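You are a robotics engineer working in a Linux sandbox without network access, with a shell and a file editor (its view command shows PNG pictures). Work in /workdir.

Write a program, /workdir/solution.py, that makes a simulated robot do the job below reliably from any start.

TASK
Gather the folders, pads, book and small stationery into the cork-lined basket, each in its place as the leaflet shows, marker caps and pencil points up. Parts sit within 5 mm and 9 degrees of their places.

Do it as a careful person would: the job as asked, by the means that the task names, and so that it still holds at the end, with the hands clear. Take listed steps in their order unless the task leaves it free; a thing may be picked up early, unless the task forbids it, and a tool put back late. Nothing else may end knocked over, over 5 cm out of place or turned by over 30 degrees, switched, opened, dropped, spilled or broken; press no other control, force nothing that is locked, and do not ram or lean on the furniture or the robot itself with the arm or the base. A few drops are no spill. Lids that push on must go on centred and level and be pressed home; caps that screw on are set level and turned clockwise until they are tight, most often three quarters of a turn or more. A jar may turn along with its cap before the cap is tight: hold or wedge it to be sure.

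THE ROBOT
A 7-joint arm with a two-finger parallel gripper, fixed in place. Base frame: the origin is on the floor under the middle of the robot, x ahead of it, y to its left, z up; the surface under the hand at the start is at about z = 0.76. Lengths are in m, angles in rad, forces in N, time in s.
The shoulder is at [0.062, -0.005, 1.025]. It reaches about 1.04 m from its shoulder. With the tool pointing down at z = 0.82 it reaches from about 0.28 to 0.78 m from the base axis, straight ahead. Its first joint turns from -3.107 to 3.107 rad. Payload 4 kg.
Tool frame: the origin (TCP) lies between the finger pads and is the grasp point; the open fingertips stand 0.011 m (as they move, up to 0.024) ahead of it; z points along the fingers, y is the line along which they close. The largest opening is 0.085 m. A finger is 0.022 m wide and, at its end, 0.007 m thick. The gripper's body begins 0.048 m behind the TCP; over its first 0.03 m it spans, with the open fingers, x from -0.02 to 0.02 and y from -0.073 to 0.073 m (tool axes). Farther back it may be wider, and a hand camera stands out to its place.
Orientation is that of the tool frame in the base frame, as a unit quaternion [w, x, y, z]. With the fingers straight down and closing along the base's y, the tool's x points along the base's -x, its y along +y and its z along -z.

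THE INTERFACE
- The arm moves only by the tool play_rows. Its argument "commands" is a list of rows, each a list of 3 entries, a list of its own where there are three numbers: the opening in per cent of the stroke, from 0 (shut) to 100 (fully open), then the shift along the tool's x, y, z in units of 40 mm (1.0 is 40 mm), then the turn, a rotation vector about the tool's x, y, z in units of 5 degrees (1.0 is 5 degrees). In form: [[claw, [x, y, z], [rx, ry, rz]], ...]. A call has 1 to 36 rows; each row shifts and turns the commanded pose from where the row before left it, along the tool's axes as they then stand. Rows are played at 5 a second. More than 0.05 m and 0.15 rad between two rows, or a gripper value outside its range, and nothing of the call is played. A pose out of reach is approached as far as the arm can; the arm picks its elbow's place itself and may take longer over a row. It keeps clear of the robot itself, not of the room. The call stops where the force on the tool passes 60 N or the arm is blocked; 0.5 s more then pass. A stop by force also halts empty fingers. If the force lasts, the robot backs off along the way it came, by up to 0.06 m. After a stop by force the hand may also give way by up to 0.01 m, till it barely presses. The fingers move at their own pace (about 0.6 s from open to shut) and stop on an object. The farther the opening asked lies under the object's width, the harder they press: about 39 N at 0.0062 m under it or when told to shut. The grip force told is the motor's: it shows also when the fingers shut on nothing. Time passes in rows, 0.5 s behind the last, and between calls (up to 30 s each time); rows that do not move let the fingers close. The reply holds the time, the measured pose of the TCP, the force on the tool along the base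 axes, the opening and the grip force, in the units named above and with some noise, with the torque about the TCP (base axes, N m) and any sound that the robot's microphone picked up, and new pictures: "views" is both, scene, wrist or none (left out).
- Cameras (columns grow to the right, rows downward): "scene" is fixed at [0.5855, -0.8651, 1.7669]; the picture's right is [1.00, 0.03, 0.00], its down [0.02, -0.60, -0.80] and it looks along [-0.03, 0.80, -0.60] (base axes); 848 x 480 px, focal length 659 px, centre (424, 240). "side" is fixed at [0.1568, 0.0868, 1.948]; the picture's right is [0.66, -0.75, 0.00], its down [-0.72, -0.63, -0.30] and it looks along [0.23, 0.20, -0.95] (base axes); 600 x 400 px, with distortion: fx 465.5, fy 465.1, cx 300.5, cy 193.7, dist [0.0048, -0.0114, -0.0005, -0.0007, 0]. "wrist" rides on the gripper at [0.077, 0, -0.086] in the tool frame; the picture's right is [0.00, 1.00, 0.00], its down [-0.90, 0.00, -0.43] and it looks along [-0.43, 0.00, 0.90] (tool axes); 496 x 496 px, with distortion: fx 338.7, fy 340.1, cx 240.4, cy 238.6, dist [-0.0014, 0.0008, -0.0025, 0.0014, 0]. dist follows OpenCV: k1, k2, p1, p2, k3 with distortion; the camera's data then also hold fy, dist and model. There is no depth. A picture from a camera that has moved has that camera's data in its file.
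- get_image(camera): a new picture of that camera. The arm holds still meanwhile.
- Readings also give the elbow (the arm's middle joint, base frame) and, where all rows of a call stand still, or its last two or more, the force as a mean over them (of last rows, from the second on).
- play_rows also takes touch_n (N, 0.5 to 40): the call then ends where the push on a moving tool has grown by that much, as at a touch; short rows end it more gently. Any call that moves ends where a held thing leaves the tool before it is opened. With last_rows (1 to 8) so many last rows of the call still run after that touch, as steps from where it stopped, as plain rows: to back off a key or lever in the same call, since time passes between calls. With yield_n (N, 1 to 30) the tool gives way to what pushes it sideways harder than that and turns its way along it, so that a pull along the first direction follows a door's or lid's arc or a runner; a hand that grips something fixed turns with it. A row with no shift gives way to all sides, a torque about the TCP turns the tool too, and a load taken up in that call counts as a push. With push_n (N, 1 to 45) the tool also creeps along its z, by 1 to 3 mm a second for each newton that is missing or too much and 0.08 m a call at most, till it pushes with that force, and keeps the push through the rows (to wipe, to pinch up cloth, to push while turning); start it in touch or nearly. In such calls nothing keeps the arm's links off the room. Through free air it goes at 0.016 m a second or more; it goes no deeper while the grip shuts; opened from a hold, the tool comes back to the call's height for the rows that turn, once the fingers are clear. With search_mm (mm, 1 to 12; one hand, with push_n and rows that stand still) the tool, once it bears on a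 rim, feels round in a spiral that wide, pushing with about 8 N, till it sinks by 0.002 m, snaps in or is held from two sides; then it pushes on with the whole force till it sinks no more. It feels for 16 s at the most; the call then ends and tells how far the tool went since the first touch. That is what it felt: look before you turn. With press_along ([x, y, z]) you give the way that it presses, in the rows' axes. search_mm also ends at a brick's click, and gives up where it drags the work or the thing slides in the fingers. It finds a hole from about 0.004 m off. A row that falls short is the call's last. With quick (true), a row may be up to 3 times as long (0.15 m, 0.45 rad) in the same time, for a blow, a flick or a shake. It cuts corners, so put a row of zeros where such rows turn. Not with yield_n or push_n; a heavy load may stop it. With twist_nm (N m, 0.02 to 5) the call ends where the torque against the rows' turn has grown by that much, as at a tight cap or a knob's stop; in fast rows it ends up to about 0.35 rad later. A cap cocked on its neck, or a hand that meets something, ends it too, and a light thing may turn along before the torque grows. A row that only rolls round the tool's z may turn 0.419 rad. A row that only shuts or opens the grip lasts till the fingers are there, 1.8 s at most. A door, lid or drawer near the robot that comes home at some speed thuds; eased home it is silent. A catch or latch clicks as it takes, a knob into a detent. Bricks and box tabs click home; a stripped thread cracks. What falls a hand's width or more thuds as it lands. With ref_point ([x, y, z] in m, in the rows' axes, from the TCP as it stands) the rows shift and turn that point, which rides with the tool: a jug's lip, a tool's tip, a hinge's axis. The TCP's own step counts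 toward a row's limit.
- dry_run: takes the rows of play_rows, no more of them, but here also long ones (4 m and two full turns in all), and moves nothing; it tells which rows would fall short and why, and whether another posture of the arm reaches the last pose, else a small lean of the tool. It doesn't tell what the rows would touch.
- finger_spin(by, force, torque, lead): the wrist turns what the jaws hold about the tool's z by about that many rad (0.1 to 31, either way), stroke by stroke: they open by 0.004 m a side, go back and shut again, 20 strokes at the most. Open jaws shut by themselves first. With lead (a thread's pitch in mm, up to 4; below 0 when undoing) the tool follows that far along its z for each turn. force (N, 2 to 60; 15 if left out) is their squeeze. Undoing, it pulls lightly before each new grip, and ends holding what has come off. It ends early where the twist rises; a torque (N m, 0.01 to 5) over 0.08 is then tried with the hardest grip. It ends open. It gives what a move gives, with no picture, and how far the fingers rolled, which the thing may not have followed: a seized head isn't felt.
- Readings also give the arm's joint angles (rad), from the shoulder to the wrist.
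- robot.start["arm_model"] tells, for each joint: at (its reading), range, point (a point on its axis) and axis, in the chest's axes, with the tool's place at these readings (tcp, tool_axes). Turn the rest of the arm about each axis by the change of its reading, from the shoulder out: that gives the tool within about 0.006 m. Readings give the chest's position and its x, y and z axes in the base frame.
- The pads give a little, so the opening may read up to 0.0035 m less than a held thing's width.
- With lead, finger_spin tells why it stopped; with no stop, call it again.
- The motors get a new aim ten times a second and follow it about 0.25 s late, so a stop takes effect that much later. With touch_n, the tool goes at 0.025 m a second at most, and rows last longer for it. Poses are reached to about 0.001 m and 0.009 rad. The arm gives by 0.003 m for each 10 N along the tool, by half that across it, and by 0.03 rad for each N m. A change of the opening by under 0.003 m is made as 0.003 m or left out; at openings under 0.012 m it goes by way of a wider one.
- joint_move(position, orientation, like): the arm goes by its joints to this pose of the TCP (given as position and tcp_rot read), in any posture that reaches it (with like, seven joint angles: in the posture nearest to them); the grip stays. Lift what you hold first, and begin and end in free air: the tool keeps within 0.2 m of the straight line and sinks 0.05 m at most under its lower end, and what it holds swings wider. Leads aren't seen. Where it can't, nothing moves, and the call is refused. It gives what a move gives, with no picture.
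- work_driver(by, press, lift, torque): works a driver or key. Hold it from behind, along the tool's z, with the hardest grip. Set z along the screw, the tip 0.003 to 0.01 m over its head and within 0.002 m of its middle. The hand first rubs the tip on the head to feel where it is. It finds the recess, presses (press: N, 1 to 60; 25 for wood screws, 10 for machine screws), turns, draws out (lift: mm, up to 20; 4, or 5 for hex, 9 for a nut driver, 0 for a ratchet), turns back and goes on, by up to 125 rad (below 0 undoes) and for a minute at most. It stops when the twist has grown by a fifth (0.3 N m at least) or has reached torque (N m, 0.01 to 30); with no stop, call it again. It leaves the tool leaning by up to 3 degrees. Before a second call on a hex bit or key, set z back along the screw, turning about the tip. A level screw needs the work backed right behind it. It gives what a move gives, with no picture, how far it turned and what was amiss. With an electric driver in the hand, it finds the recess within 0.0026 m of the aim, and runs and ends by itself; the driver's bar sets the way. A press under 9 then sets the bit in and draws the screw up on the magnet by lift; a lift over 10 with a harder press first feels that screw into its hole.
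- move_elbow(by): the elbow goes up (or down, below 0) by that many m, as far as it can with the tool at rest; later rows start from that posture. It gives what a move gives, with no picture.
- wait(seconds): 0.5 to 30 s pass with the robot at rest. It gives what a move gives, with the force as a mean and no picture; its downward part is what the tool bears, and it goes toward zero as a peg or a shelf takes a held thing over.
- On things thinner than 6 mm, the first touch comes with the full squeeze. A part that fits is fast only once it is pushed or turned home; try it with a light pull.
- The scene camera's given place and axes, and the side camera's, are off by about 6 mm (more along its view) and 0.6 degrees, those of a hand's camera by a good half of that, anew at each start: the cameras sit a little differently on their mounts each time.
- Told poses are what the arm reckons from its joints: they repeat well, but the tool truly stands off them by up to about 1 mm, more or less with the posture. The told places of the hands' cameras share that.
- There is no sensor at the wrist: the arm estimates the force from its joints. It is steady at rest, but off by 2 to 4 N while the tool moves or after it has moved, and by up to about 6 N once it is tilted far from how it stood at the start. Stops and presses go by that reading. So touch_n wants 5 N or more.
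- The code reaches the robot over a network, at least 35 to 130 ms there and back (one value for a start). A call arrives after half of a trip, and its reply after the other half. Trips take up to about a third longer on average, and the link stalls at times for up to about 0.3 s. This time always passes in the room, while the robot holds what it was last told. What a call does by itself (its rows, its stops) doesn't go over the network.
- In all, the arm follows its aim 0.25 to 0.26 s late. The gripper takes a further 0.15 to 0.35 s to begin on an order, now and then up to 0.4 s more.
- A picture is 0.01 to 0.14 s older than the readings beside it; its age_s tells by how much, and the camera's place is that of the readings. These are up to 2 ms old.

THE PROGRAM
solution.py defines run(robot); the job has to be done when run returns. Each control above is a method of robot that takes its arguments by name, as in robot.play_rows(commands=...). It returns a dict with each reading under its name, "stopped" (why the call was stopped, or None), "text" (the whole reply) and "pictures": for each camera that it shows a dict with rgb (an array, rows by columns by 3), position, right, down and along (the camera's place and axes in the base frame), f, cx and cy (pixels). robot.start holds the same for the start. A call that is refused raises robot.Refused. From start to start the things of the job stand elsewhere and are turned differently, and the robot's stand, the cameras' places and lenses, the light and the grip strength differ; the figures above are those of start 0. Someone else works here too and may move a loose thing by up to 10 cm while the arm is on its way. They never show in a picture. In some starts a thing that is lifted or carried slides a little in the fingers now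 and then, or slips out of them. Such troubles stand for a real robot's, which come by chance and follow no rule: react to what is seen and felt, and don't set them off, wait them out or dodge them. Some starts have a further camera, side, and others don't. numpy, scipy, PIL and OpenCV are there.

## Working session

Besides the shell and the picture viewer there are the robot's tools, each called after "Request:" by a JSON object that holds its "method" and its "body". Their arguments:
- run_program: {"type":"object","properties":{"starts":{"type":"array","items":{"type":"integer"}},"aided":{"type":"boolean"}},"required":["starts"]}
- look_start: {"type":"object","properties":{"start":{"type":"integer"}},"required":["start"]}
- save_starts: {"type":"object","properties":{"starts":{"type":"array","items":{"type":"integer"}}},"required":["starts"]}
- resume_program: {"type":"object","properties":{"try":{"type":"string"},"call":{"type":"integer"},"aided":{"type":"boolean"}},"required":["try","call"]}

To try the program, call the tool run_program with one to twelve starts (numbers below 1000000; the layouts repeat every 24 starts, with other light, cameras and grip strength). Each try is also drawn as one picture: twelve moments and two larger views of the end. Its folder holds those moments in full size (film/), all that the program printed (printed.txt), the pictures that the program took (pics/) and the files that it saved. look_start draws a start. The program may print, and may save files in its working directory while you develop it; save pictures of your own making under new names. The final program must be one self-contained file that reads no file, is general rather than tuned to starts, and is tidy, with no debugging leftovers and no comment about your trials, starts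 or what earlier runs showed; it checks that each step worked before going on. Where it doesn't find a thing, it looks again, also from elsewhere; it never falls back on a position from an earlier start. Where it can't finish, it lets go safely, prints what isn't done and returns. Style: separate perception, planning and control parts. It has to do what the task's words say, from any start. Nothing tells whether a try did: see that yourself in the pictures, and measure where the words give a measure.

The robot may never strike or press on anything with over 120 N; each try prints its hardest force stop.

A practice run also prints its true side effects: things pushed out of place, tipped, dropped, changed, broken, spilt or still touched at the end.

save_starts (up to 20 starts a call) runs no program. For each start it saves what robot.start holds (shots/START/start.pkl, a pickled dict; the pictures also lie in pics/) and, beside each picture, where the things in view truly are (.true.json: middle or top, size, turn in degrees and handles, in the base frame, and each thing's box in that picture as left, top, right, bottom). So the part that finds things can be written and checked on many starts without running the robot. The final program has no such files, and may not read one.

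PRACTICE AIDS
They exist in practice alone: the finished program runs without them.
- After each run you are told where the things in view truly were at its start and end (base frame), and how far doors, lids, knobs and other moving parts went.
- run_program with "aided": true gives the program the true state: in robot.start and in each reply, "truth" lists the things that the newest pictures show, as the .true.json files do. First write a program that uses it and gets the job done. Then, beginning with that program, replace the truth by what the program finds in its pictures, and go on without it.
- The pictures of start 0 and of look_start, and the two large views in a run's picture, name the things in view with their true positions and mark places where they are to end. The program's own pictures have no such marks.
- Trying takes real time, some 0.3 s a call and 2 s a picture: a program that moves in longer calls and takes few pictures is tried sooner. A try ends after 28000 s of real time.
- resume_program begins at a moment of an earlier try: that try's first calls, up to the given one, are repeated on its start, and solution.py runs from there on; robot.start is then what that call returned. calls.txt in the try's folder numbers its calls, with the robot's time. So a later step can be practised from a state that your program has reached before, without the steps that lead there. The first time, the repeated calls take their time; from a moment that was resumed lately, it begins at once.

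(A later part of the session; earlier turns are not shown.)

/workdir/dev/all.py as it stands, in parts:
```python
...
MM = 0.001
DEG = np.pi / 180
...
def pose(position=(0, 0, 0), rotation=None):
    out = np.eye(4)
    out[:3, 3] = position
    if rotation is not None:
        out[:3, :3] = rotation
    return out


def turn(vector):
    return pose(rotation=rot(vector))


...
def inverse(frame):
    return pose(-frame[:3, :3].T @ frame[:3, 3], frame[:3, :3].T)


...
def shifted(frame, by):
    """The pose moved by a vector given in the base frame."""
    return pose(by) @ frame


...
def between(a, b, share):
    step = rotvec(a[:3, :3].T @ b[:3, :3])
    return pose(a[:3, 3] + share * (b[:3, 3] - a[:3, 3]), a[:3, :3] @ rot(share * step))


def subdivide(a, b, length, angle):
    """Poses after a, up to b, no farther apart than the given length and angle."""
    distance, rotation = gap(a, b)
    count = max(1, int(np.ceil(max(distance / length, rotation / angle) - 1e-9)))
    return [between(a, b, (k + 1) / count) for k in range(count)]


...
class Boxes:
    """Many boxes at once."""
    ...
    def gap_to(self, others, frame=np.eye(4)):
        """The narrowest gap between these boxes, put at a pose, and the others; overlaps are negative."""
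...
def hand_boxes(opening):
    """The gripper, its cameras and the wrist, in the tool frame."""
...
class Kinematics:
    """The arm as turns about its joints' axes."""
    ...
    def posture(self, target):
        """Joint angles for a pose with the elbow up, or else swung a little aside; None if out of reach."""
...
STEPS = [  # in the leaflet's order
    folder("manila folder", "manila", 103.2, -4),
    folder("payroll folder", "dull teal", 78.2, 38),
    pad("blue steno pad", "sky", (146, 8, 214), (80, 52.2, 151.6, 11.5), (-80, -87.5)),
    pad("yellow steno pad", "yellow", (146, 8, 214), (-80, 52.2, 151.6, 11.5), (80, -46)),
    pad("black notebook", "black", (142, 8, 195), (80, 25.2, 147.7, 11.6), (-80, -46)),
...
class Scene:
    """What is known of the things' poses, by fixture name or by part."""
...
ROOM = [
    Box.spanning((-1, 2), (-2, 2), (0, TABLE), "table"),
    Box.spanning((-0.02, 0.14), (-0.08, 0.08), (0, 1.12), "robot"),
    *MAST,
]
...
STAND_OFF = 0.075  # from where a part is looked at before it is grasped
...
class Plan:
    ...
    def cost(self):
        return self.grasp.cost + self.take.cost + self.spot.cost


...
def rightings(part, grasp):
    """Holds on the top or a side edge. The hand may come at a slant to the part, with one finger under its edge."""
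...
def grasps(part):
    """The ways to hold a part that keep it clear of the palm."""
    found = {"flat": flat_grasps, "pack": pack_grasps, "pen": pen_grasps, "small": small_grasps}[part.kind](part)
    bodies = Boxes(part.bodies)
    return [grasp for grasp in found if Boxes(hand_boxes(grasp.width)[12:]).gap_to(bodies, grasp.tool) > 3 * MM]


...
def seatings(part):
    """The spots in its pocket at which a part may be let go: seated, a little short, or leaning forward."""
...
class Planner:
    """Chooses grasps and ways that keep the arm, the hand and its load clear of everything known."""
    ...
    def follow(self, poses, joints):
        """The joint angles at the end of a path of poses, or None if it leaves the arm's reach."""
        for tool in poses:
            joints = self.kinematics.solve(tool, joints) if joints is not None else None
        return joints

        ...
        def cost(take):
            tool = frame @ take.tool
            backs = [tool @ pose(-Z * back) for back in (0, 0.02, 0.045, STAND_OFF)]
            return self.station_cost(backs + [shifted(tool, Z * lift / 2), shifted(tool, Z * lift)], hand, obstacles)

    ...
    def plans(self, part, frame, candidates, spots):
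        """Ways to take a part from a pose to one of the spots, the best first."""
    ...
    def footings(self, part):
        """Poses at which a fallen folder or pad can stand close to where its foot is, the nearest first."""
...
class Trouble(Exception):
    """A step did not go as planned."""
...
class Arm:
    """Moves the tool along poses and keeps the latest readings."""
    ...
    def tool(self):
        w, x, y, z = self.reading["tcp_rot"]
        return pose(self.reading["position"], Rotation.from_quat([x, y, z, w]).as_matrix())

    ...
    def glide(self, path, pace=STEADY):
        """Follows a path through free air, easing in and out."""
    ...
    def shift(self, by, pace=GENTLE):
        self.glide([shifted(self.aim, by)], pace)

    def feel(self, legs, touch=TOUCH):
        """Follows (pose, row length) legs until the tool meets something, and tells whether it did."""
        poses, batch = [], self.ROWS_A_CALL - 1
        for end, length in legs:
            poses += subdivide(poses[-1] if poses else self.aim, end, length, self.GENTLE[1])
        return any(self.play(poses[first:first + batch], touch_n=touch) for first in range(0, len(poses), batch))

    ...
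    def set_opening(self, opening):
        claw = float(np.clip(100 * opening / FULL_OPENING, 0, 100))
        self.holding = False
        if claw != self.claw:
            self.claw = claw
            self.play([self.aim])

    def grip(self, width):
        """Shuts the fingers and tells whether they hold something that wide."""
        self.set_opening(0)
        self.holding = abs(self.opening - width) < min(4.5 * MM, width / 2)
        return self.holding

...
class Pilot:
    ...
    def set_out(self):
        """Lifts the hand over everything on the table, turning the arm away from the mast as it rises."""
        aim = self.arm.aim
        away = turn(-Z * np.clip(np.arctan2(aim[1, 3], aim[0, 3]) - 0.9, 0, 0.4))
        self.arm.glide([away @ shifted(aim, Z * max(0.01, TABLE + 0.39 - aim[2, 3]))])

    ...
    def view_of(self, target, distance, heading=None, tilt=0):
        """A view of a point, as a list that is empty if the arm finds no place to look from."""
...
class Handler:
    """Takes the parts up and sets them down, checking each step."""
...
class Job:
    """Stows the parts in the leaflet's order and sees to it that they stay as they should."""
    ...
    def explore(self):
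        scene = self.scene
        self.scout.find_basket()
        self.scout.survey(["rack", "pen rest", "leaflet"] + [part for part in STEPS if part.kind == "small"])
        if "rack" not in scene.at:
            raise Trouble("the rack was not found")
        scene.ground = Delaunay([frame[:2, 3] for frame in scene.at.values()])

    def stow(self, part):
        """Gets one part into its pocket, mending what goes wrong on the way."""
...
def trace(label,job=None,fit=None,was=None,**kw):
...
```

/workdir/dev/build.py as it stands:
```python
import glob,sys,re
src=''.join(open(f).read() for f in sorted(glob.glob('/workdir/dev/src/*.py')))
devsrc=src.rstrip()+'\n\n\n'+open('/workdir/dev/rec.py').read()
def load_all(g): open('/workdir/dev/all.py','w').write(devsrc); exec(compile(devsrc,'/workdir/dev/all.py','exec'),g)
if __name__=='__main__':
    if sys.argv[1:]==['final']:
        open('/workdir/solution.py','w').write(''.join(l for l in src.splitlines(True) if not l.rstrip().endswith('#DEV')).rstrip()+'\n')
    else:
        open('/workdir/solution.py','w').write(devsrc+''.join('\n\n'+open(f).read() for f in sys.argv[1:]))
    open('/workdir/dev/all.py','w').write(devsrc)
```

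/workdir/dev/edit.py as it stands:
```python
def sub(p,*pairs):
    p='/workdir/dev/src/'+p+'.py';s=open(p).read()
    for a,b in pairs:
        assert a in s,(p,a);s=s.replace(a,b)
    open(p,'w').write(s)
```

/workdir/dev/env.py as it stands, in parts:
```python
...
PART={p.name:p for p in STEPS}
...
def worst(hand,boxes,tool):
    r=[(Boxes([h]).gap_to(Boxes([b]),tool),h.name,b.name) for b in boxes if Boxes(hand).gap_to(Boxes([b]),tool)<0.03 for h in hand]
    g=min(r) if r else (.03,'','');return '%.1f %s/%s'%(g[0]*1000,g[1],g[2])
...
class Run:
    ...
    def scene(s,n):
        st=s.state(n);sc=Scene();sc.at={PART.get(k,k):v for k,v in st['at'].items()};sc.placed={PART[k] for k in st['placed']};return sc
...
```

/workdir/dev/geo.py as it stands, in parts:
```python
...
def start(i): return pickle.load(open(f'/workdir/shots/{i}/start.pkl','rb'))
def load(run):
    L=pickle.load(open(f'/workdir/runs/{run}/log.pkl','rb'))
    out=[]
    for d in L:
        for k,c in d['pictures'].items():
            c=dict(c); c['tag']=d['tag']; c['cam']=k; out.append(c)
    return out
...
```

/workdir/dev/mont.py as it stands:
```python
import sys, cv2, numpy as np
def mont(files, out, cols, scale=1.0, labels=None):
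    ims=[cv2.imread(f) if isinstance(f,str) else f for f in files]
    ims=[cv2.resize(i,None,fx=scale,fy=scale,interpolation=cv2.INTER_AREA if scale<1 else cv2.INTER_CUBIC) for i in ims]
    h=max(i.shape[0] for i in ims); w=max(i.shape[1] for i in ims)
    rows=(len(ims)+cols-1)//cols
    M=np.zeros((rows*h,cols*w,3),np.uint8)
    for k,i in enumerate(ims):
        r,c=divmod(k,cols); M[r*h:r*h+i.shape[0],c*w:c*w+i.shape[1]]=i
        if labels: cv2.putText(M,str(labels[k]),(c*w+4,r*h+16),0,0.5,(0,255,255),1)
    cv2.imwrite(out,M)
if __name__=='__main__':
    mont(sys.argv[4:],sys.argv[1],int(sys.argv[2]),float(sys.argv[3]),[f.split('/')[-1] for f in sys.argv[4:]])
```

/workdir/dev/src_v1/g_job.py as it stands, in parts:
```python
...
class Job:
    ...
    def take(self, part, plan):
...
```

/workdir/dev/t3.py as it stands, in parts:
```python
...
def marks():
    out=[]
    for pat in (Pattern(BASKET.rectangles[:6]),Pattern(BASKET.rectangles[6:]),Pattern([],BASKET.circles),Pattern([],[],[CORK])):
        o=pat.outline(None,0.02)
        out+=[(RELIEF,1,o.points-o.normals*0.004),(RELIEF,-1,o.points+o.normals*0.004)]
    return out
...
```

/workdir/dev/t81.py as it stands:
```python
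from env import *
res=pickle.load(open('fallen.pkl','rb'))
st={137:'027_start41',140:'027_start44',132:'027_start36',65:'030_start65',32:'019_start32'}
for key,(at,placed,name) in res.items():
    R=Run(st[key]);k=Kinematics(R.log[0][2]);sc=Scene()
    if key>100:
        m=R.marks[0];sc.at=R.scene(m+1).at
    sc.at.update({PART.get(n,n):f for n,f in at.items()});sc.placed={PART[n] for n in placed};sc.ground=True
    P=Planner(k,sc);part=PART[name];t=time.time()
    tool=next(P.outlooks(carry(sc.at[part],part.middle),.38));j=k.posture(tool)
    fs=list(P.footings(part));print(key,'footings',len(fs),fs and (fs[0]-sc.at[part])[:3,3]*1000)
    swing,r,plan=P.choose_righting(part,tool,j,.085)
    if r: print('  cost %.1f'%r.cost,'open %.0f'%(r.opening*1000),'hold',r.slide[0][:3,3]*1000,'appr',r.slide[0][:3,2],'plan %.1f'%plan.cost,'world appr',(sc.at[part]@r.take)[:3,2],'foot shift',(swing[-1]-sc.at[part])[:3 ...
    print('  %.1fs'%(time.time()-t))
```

```bash
cd /workdir/dev && cat > t82.py <<'E'
from env import *
import collections
res=pickle.load(open('fallen.pkl','rb'))
st={137:'027_start41',65:'030_start65'}
for key in st:
    at,placed,name=res[key]
    R=Run(st[key]);k=Kinematics(R.log[0][2]);sc=Scene()
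    if key>100: sc.at=R.scene(R.marks[0]+1).at
    sc.at.update({PART.get(n,n):f for n,f in at.items()});sc.placed={PART[n] for n in placed};sc.ground=True
    P=Planner(k,sc);part=PART[name];frame=sc.at[part];standing=next(P.footings(part))
    print(key,'in basket',(inverse(sc.at['basket'])@frame)[:3,3],(inverse(sc.at['basket'])@frame)[:3,:3])
    swing = [shifted(between(frame, standing, q / 5), Z * 4 * MM) for q in range(1, 6)] + [standing]
    boxes=ROOM+sc.boxes();wo=ROOM+sc.boxes([part])
    for side in (1,-1):
        plan=next(P.plans(part,standing,[g for g in grasps(part) if side*g.tool[0,0]>0],seatings(part)),None);print(side,plan and plan.cost)
        if not plan: continue
        rows=[]
        for r in rightings(part,plan.grasp):
            backs=[frame@r.take@pose(-Z*b) for b in (STAND_OFF,.045,.02,0)];hand=hand_boxes(r.opening)
            g=[Boxes(hand).gap_to(Boxes(boxes),b) for b in backs];rows.append((min(g),r,backs[int(np.argmin(g))],backs))
        rows.sort(key=lambda x:-x[0])
        for g,r,b,backs in rows[:8]:
            stops=[backs[-1]]+[s@r.slide[0] for s in swing]+list(swing[-1]@r.slide[1:]);h2=hand_boxes(plan.grasp.ajar)
            g2=[Boxes(h2).gap_to(Boxes(wo),s) for s in stops]
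            j=k.posture(backs[0]);ok=[j is not None]
            for s in backs+stops: j=P.follow([s],j);ok.append(j is not None)
            print('  ',worst(hand_boxes(r.opening),boxes,b),'tip',(r.slide[0]@pose(Z*.024))[[0,2],3].round(3),'appr',r.slide[0][[0,2],2].round(2),'open %.0f'%(r.opening*1000),'|',int(np.argmin(g2)),worst(h2,wo,stops[int(np.argmin(g2))]),'reach',sum(ok),len(ok))
E
python3 t82.py
```

```text
137 in basket [-0.0654 -0.0609  0.0041] [[ 0.9921  0.0689 -0.105 ]
 [ 0.0203  0.7369  0.6757]
 [ 0.1239 -0.6725  0.7297]]
1 2.5397204179661887
   11.1 finger/yellow steno pad tip [0.051 0.104] appr [-0.98  0.17] open 49 | 6 -24.8 camera/cork reach 15 15
   9.1 finger/yellow steno pad tip [0.051 0.104] appr [-0.98  0.17] open 40 | 6 -24.8 camera/cork reach 15 15
   5.6 wrist/book tip [-0.051  0.134] appr [ 0.87 -0.5 ] open 49 | 1 -11.7 wrist/red notebook reach 6 15
   4.0 finger/blue steno pad tip [0.051 0.104] appr [-0.98  0.17] open 31 | 6 -24.8 camera/cork reach 15 15
   0.7 finger/blue steno pad tip [0.051 0.104] appr [-0.98 -0.17] open 49 | 1 -25.8 wrist/blue steno pad reach 15 15
   0.5 pad/payroll folder tip [-0.051  0.192] appr [ 0.98 -0.17] open 49 | 1 -29.4 wrist/red notebook reach 6 15
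   0.4 pad/manila folder tip [-0.051  0.199] appr [ 0.98 -0.17] open 49 | 1 -23.6 wrist/red notebook reach 6 15
   -0.8 pad/payroll folder tip [-0.051  0.192] appr [ 0.87 -0.5 ] open 40 | 0 -11.6 pad/payroll folder reach 0 15
-1 3.5397212542354826
   11.1 finger/yellow steno pad tip [0.051 0.104] appr [-0.98  0.17] open 49 | 1 -11.4 camera/blue steno pad reach 15 15
   5.4 camera/blue steno pad tip [0.051 0.104] appr [-0.98  0.17] open 40 | 1 -11.4 camera/blue steno pad reach 15 15
   0.7 finger/blue steno pad tip [0.051 0.104] appr [-0.98 -0.17] open 49 | 1 -25.8 wrist/blue steno pad reach 15 15
   -1.9 pad/manila folder tip [0.051 0.199] appr [-0. -1.] open 49 | 0 -2.7 finger/manila folder reach 0 15
   -2.8 finger/yellow steno pad tip [-0.051  0.104] appr [ 0.64 -0.77] open 49 | 1 -30.0 camera/book reach 6 15
   -3.1 finger/blue steno pad tip [0.051 0.134] appr [-0.98  0.17] open 49 | 1 -21.1 finger/blue steno pad reach 15 15
   -3.6 camera/book tip [-0.051  0.134] appr [ 0.64 -0.77] open 49 | 1 -14.3 camera/book reach 0 15
   -3.7 camera/book tip [-0.051  0.192] appr [ 0.87 -0.5 ] open 49 | 1 -13.5 camera/book reach 0 15
65 in basket [-0.3564 -0.1103  0.0127] [[-0.2336  0.3317 -0.914 ]
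 [ 0.9722  0.0927 -0.2148]
 [ 0.0135 -0.9388 -0.3442]]
1 4.203284186000167
   -4.9 pad/table tip [-0.049  0.115] appr [ 0.98 -0.17] open 49 | 5 -9.6 wrist/mast reach 6 15
   -5.6 pad/rack tip [0.049 0.115] appr [-0.98 -0.17] open 49 | 1 -14.2 camera/rack reach 0 15
   -6.6 finger/table tip [0.049 0.115] appr [-0.98 -0.17] open 40 | 1 -14.2 camera/rack reach 0 15
   -8.3 finger/rack tip [-0.049  0.115] appr [0.98 0.17] open 40 | 5 -9.6 wrist/mast reach 7 15
   -8.8 finger/table tip [0.049 0.115] appr [-0.87 -0.5 ] open 49 | 6 -13.8 finger/red notebook reach 0 15
   -9.3 pad/rack tip [-0.049  0.115] appr [0.98 0.17] open 49 | 5 -9.6 wrist/mast reach 6 15
   -9.4 pad/table tip [0.049 0.145] appr [-0.98  0.17] open 40 | 1 -15.3 camera/rack reach 0 15
   -9.8 finger/table tip [-0.049  0.115] appr [ 0.98 -0.17] open 40 | 5 -9.6 wrist/mast reach 7 15
-1 5.203284434076105
   -4.9 pad/table tip [-0.049  0.115] appr [ 0.98 -0.17] open 49 | 5 -9.6 wrist/mast reach 0 15
   -5.6 pad/rack tip [0.049 0.115] appr [-0.98 -0.17] open 49 | 6 -14.0 finger/red notebook reach 0 15
   -6.6 finger/table tip [0.049 0.115] appr [-0.98 -0.17] open 40 | 6 -14.0 finger/red notebook reach 0 15
   -8.3 finger/rack tip [-0.049  0.115] appr [0.98 0.17] open 40 | 5 -9.6 wrist/mast reach 7 15
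   -8.8 finger/table tip [0.049 0.115] appr [-0.87 -0.5 ] open 49 | 6 -13.8 finger/red notebook reach 0 15
   -9.3 pad/rack tip [-0.049  0.115] appr [0.98 0.17] open 49 | 5 -9.6 wrist/mast reach 6 15
   -9.4 pad/table tip [0.049 0.145] appr [-0.98  0.17] open 40 | 6 -14.0 finger/red notebook reach 0 15
   -9.8 finger/table tip [-0.049  0.115] appr [ 0.98 -0.17] open 40 | 5 -9.6 wrist/mast reach 7 15
```

```bash
cd /workdir/dev && python3 - <<'E'
from edit import sub
sub('e_planning',('''    slide: list  # from the hold by which it is stood up to the grasp
    cost: float
''','''    slide: list  # from the hold by which it is stood up to the grasp
    cost: float

    def swing(self, fallen, standing):
        """The tool's poses as it turns the part up, with the foot just off the ground, and loses its slant."""
        return [shifted(between(fallen, standing, share), Z * 4 * MM)
                @ between(self.take, self.slide[0], min(1, share / 0.7)) for share in np.linspace(0.1, 1, 10)]
'''),
('''        """For a fallen folder or pad: its poses as it is stood up, the hand's part in that, and the plan from there."""''',
'''        """For a fallen folder or pad: where to stand it, how to do that, and the plan from there."""'''),
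('''        def cost(righting, swing, grasp):''','''        def cost(righting, standing, grasp):'''),
('''            stops = [backs[-1]] + [stage @ righting.slide[0] for stage in swing] + list(swing[-1] @ righting.slide[1:])
            tools = backs + [step for ends in itertools.pairwise(stops) for step in subdivide(*ends, 0.03, 0.25)]
''','''            slide = [step for ends in itertools.pairwise(righting.slide) for step in subdivide(*ends, 0.03, 0.25)]
            tools = [*backs, *righting.swing(frame, standing), *standing @ slide]
'''),
('''            swing = [shifted(between(frame, standing, k / 5), Z * 4 * MM) for k in range(1, 6)] + [standing]
''',''),
('''lambda way: cost(way, swing, plan.grasp))
                found += [(swing, righting, plan)] if righting else []''','''lambda way: cost(way, standing, plan.grasp))
                found += [(standing, righting, plan)] if righting else []'''),
('''    places = [(0, 0.022), *itertools.product((end, -end), (0.015, 0.022, 0.05, 0.08, 0.11))]''','''    places = [(0, 0.022), *itertools.product((end, -end), (0.015, 0.022, 0.05, 0.08, 0.11, 0.13))]'''),
('''range(-100, 101, 20)):''','''range(-105, 106, 15)):'''))
sub('h_handler',('''        swing, righting, self.plan = self''','''        standing, righting, self.plan = self'''),
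('''        arm.glide([stage @ righting.slide[0] for stage in swing[:-1]], Arm.GENTLE)
        arm.feel([(shifted(swing[-1] @ righting.slide[0], -Z * 2 * MM), MM)], 6)
''','''        arm.glide(righting.swing(self.scene.at[part], standing), Arm.GENTLE)
        arm.feel([(shifted(arm.aim, -Z * 6 * MM), MM)], 6)
'''),
('''        if arm.grip(self.plan.grasp.width):
            self.scene.at[part] = swing[-1]
            arm.set_opening(self.plan.grasp.ajar)
            arm.glide(swing[-1] @ righting.slide[1:], Arm.GENTLE)
        else:
            raise Trouble("the fingers did not get hold of it")
''','''        if not arm.grip(self.plan.grasp.width):
            raise Trouble("the fingers did not get hold of it")
        self.scene.at[part] = standing
        arm.set_opening(self.plan.grasp.ajar)
        arm.glide(standing @ righting.slide[1:], Arm.GENTLE)
'''))
E
sed -i 's/swing,r,plan=/standing,r,plan=/; s/swing\[-1\]/standing/' t81.py; python3 t81.py
```

```text
137 footings 145 [ 0.      0.     -4.1071]
  cost 8.3 open 49 hold [74.6409  0.     90.3346] appr [-0.9659 -0.     -0.2588] plan 2.5 world appr [-0.3425  0.6954 -0.6318] foot shift [ 0.      0.     -4.1071]
  3.2s
140 footings 1 [ 0.1798 -0.3498 -0.0052]
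  cost 0.0 open 30 hold [  0.      0.    177.454] appr [ 0.  0. -1.] plan 3.1 world appr [-0.012   0.0233 -0.9997] foot shift [ 0.1798 -0.3498 -0.0052]
  1.0s
132 footings 64 [-5.0431  6.2103 -3.5119]
  cost 6.5 open 49 hold [-70.1959   0.     185.2374] appr [ 0.866  0.    -0.5  ] plan 4.7 world appr [ 0.8143  0.1386 -0.5636] foot shift [-5.0431  6.2103 -3.5119]
  4.0s
65 footings 88 [  0.       0.     -34.1525]
  8.2s
32 footings 35 [-11.4207 -11.2057  -5.7202]
  cost 7.7 open 29 hold [136.8247   0.     226.6039] appr [-0.2588 -0.     -0.9659] plan 3.3 world appr [ 0.4932  0.8393 -0.2287] foot shift [-11.4207 -11.2057  -5.7202]
  4.1s
```

```bash
cd /workdir && cat > dev/faults3.py <<'E'
import os as _os,re as _re
_KEY=None
_SC={ # by layout's order in the call
 0:(['manila folder'],'rack',(0,-13,0),4),
 1:(['manila folder'],'basket',(0,-13,10),4),
 2:(['manila folder','payroll folder'],'basket',(5,-14,30),-3),
 3:(['payroll folder','blue steno pad'],'basket',(0,-40,40),-5),
 4:(['manila folder','payroll folder','yellow steno pad'],'rack',(0,-14,0),-5),
 5:(['manila folder','payroll folder','yellow steno pad','red notebook'],'rack',(0,14,0),-5),
 6:(['blue steno pad','black notebook'],'rack',(0,-16,0),5),
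 7:(['book'],'rack',(-20,-50,0),0),
 8:(['payroll folder','yellow steno pad'],'basket',(0,-14,30),5),
 9:(['book'],'basket',(0,-20,20),8),
}
def _number():
    m=_re.search(r'start(\d+)',_os.getcwd());return int(m.group(1)) if m else -1
def _run(self):
    n=_number();print('number',n,_os.getcwd())
    self.pilot.set_out();self.explore();h=self.handler;arm=self.arm
    if n in (132,137) or n<0:
        seen=[];su=Handler.stand_up
        def stand_up(s,p): seen.append(p);return su(s,p)
        Handler.stand_up=stand_up;Job.ATTEMPTS=3
        for part in STEPS[:6]:
            self.stow(part)
            if seen: break
    else:
        names,where,off,tilt=_SC[n%10];P={p.name:p for p in STEPS};last=P[names[-1]];Job.ATTEMPTS=3
        def drop():
            fr=arm.aim@self.pilot.hold
            if where=='basket': fr=fr
            arm.glide([shifted(fr,fr[:3,:3]@np.array(off)*MM)@turn(X*tilt*DEG)@inverse(self.pilot.hold)],Arm.GENTLE)
            arm.set_opening(last.size[1]+.016);arm.shift(Z*.015)
            raise Trouble('it slipped (made)')
        dl,ins=Handler.deliver,Handler.insert;done=[]
        def deliver(s,p):
            if p is last and where=='rack' and not done: done.append(1);drop()
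            return dl(s,p)
        def insert(s,*a):
            if self.pilot.load is last and where=='basket' and not done: done.append(1);drop()
            return ins(s,*a)
        Handler.deliver,Handler.insert=deliver,insert
        for name in names: self.stow(P[name])
    trace("==== end", job=self);self.pilot.view_of(self.scene.at["basket"][:3, 3], 0.5)
Job.run=_run
Job.report=lambda self:print([p.name for p in self.scene.placed],{p.name:str(t) for p,t in self.troubles.items()})
E
grep -rn "getcwd" dev/*.py | grep -v "faults3\|all.py" | head -3; python3 dev/build.py dev/faults3.py && python3 -c "import solution"; python3 - <<'E'
import pickle
o=pickle.load(open('/workdir/runs/030_start65/rec.pkl','rb'))[0][2];print([k for k in o])
E
for s in 132 137 0 1; do python3 -c "
import json,glob
f=sorted(glob.glob('/workdir/runs/*_start$s/pics/*_scene.json'))
print(f[-1:] and json.load(open(f[0]))['position'])"; done
```

```text
['stopped', 'text', 'time', 'position', 'tcp_rot', 'wrist_force', 'moment', 'grip_width', 'grip_force', 'joint angles', 'elbow', 'chest position', 'chest axes', 'truth', 'pictures', 'arm_model']
[0.557, -0.5178, 2.0599]
[0.6321, -0.4216, 1.5591]
[0.5855, -0.8651, 1.7669]
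[-0.2465, 0.8595, 1.7308]
```

```bash
cd /workdir && python3 - <<'E'
import json,glob
d={}
for s in [132,137]+list(range(60,70)):
    f=sorted(glob.glob(f'/workdir/runs/03[01]_start{s}/pics/*_scene.json'))[0];d[s]=json.load(open(f))['position']
t=open('dev/faults3.py').read()
a=t.index('def _number');b=t.index('def _run')
t=t[:a]+f"_CAM={d}\ndef _number(st): return min(_CAM,key=lambda k:np.linalg.norm(np.array(_CAM[k])-st['pictures']['scene']['position']))\n"+t[b:]
t=t.replace("n=_number();print('number',n,_os.getcwd())","n=_number(self.arm.robot.start);print('number',n)")
open('dev/faults3.py','w').write(t)
E
python3 dev/build.py dev/faults3.py && python3 -c "import solution"
```

```text
(no output)
```

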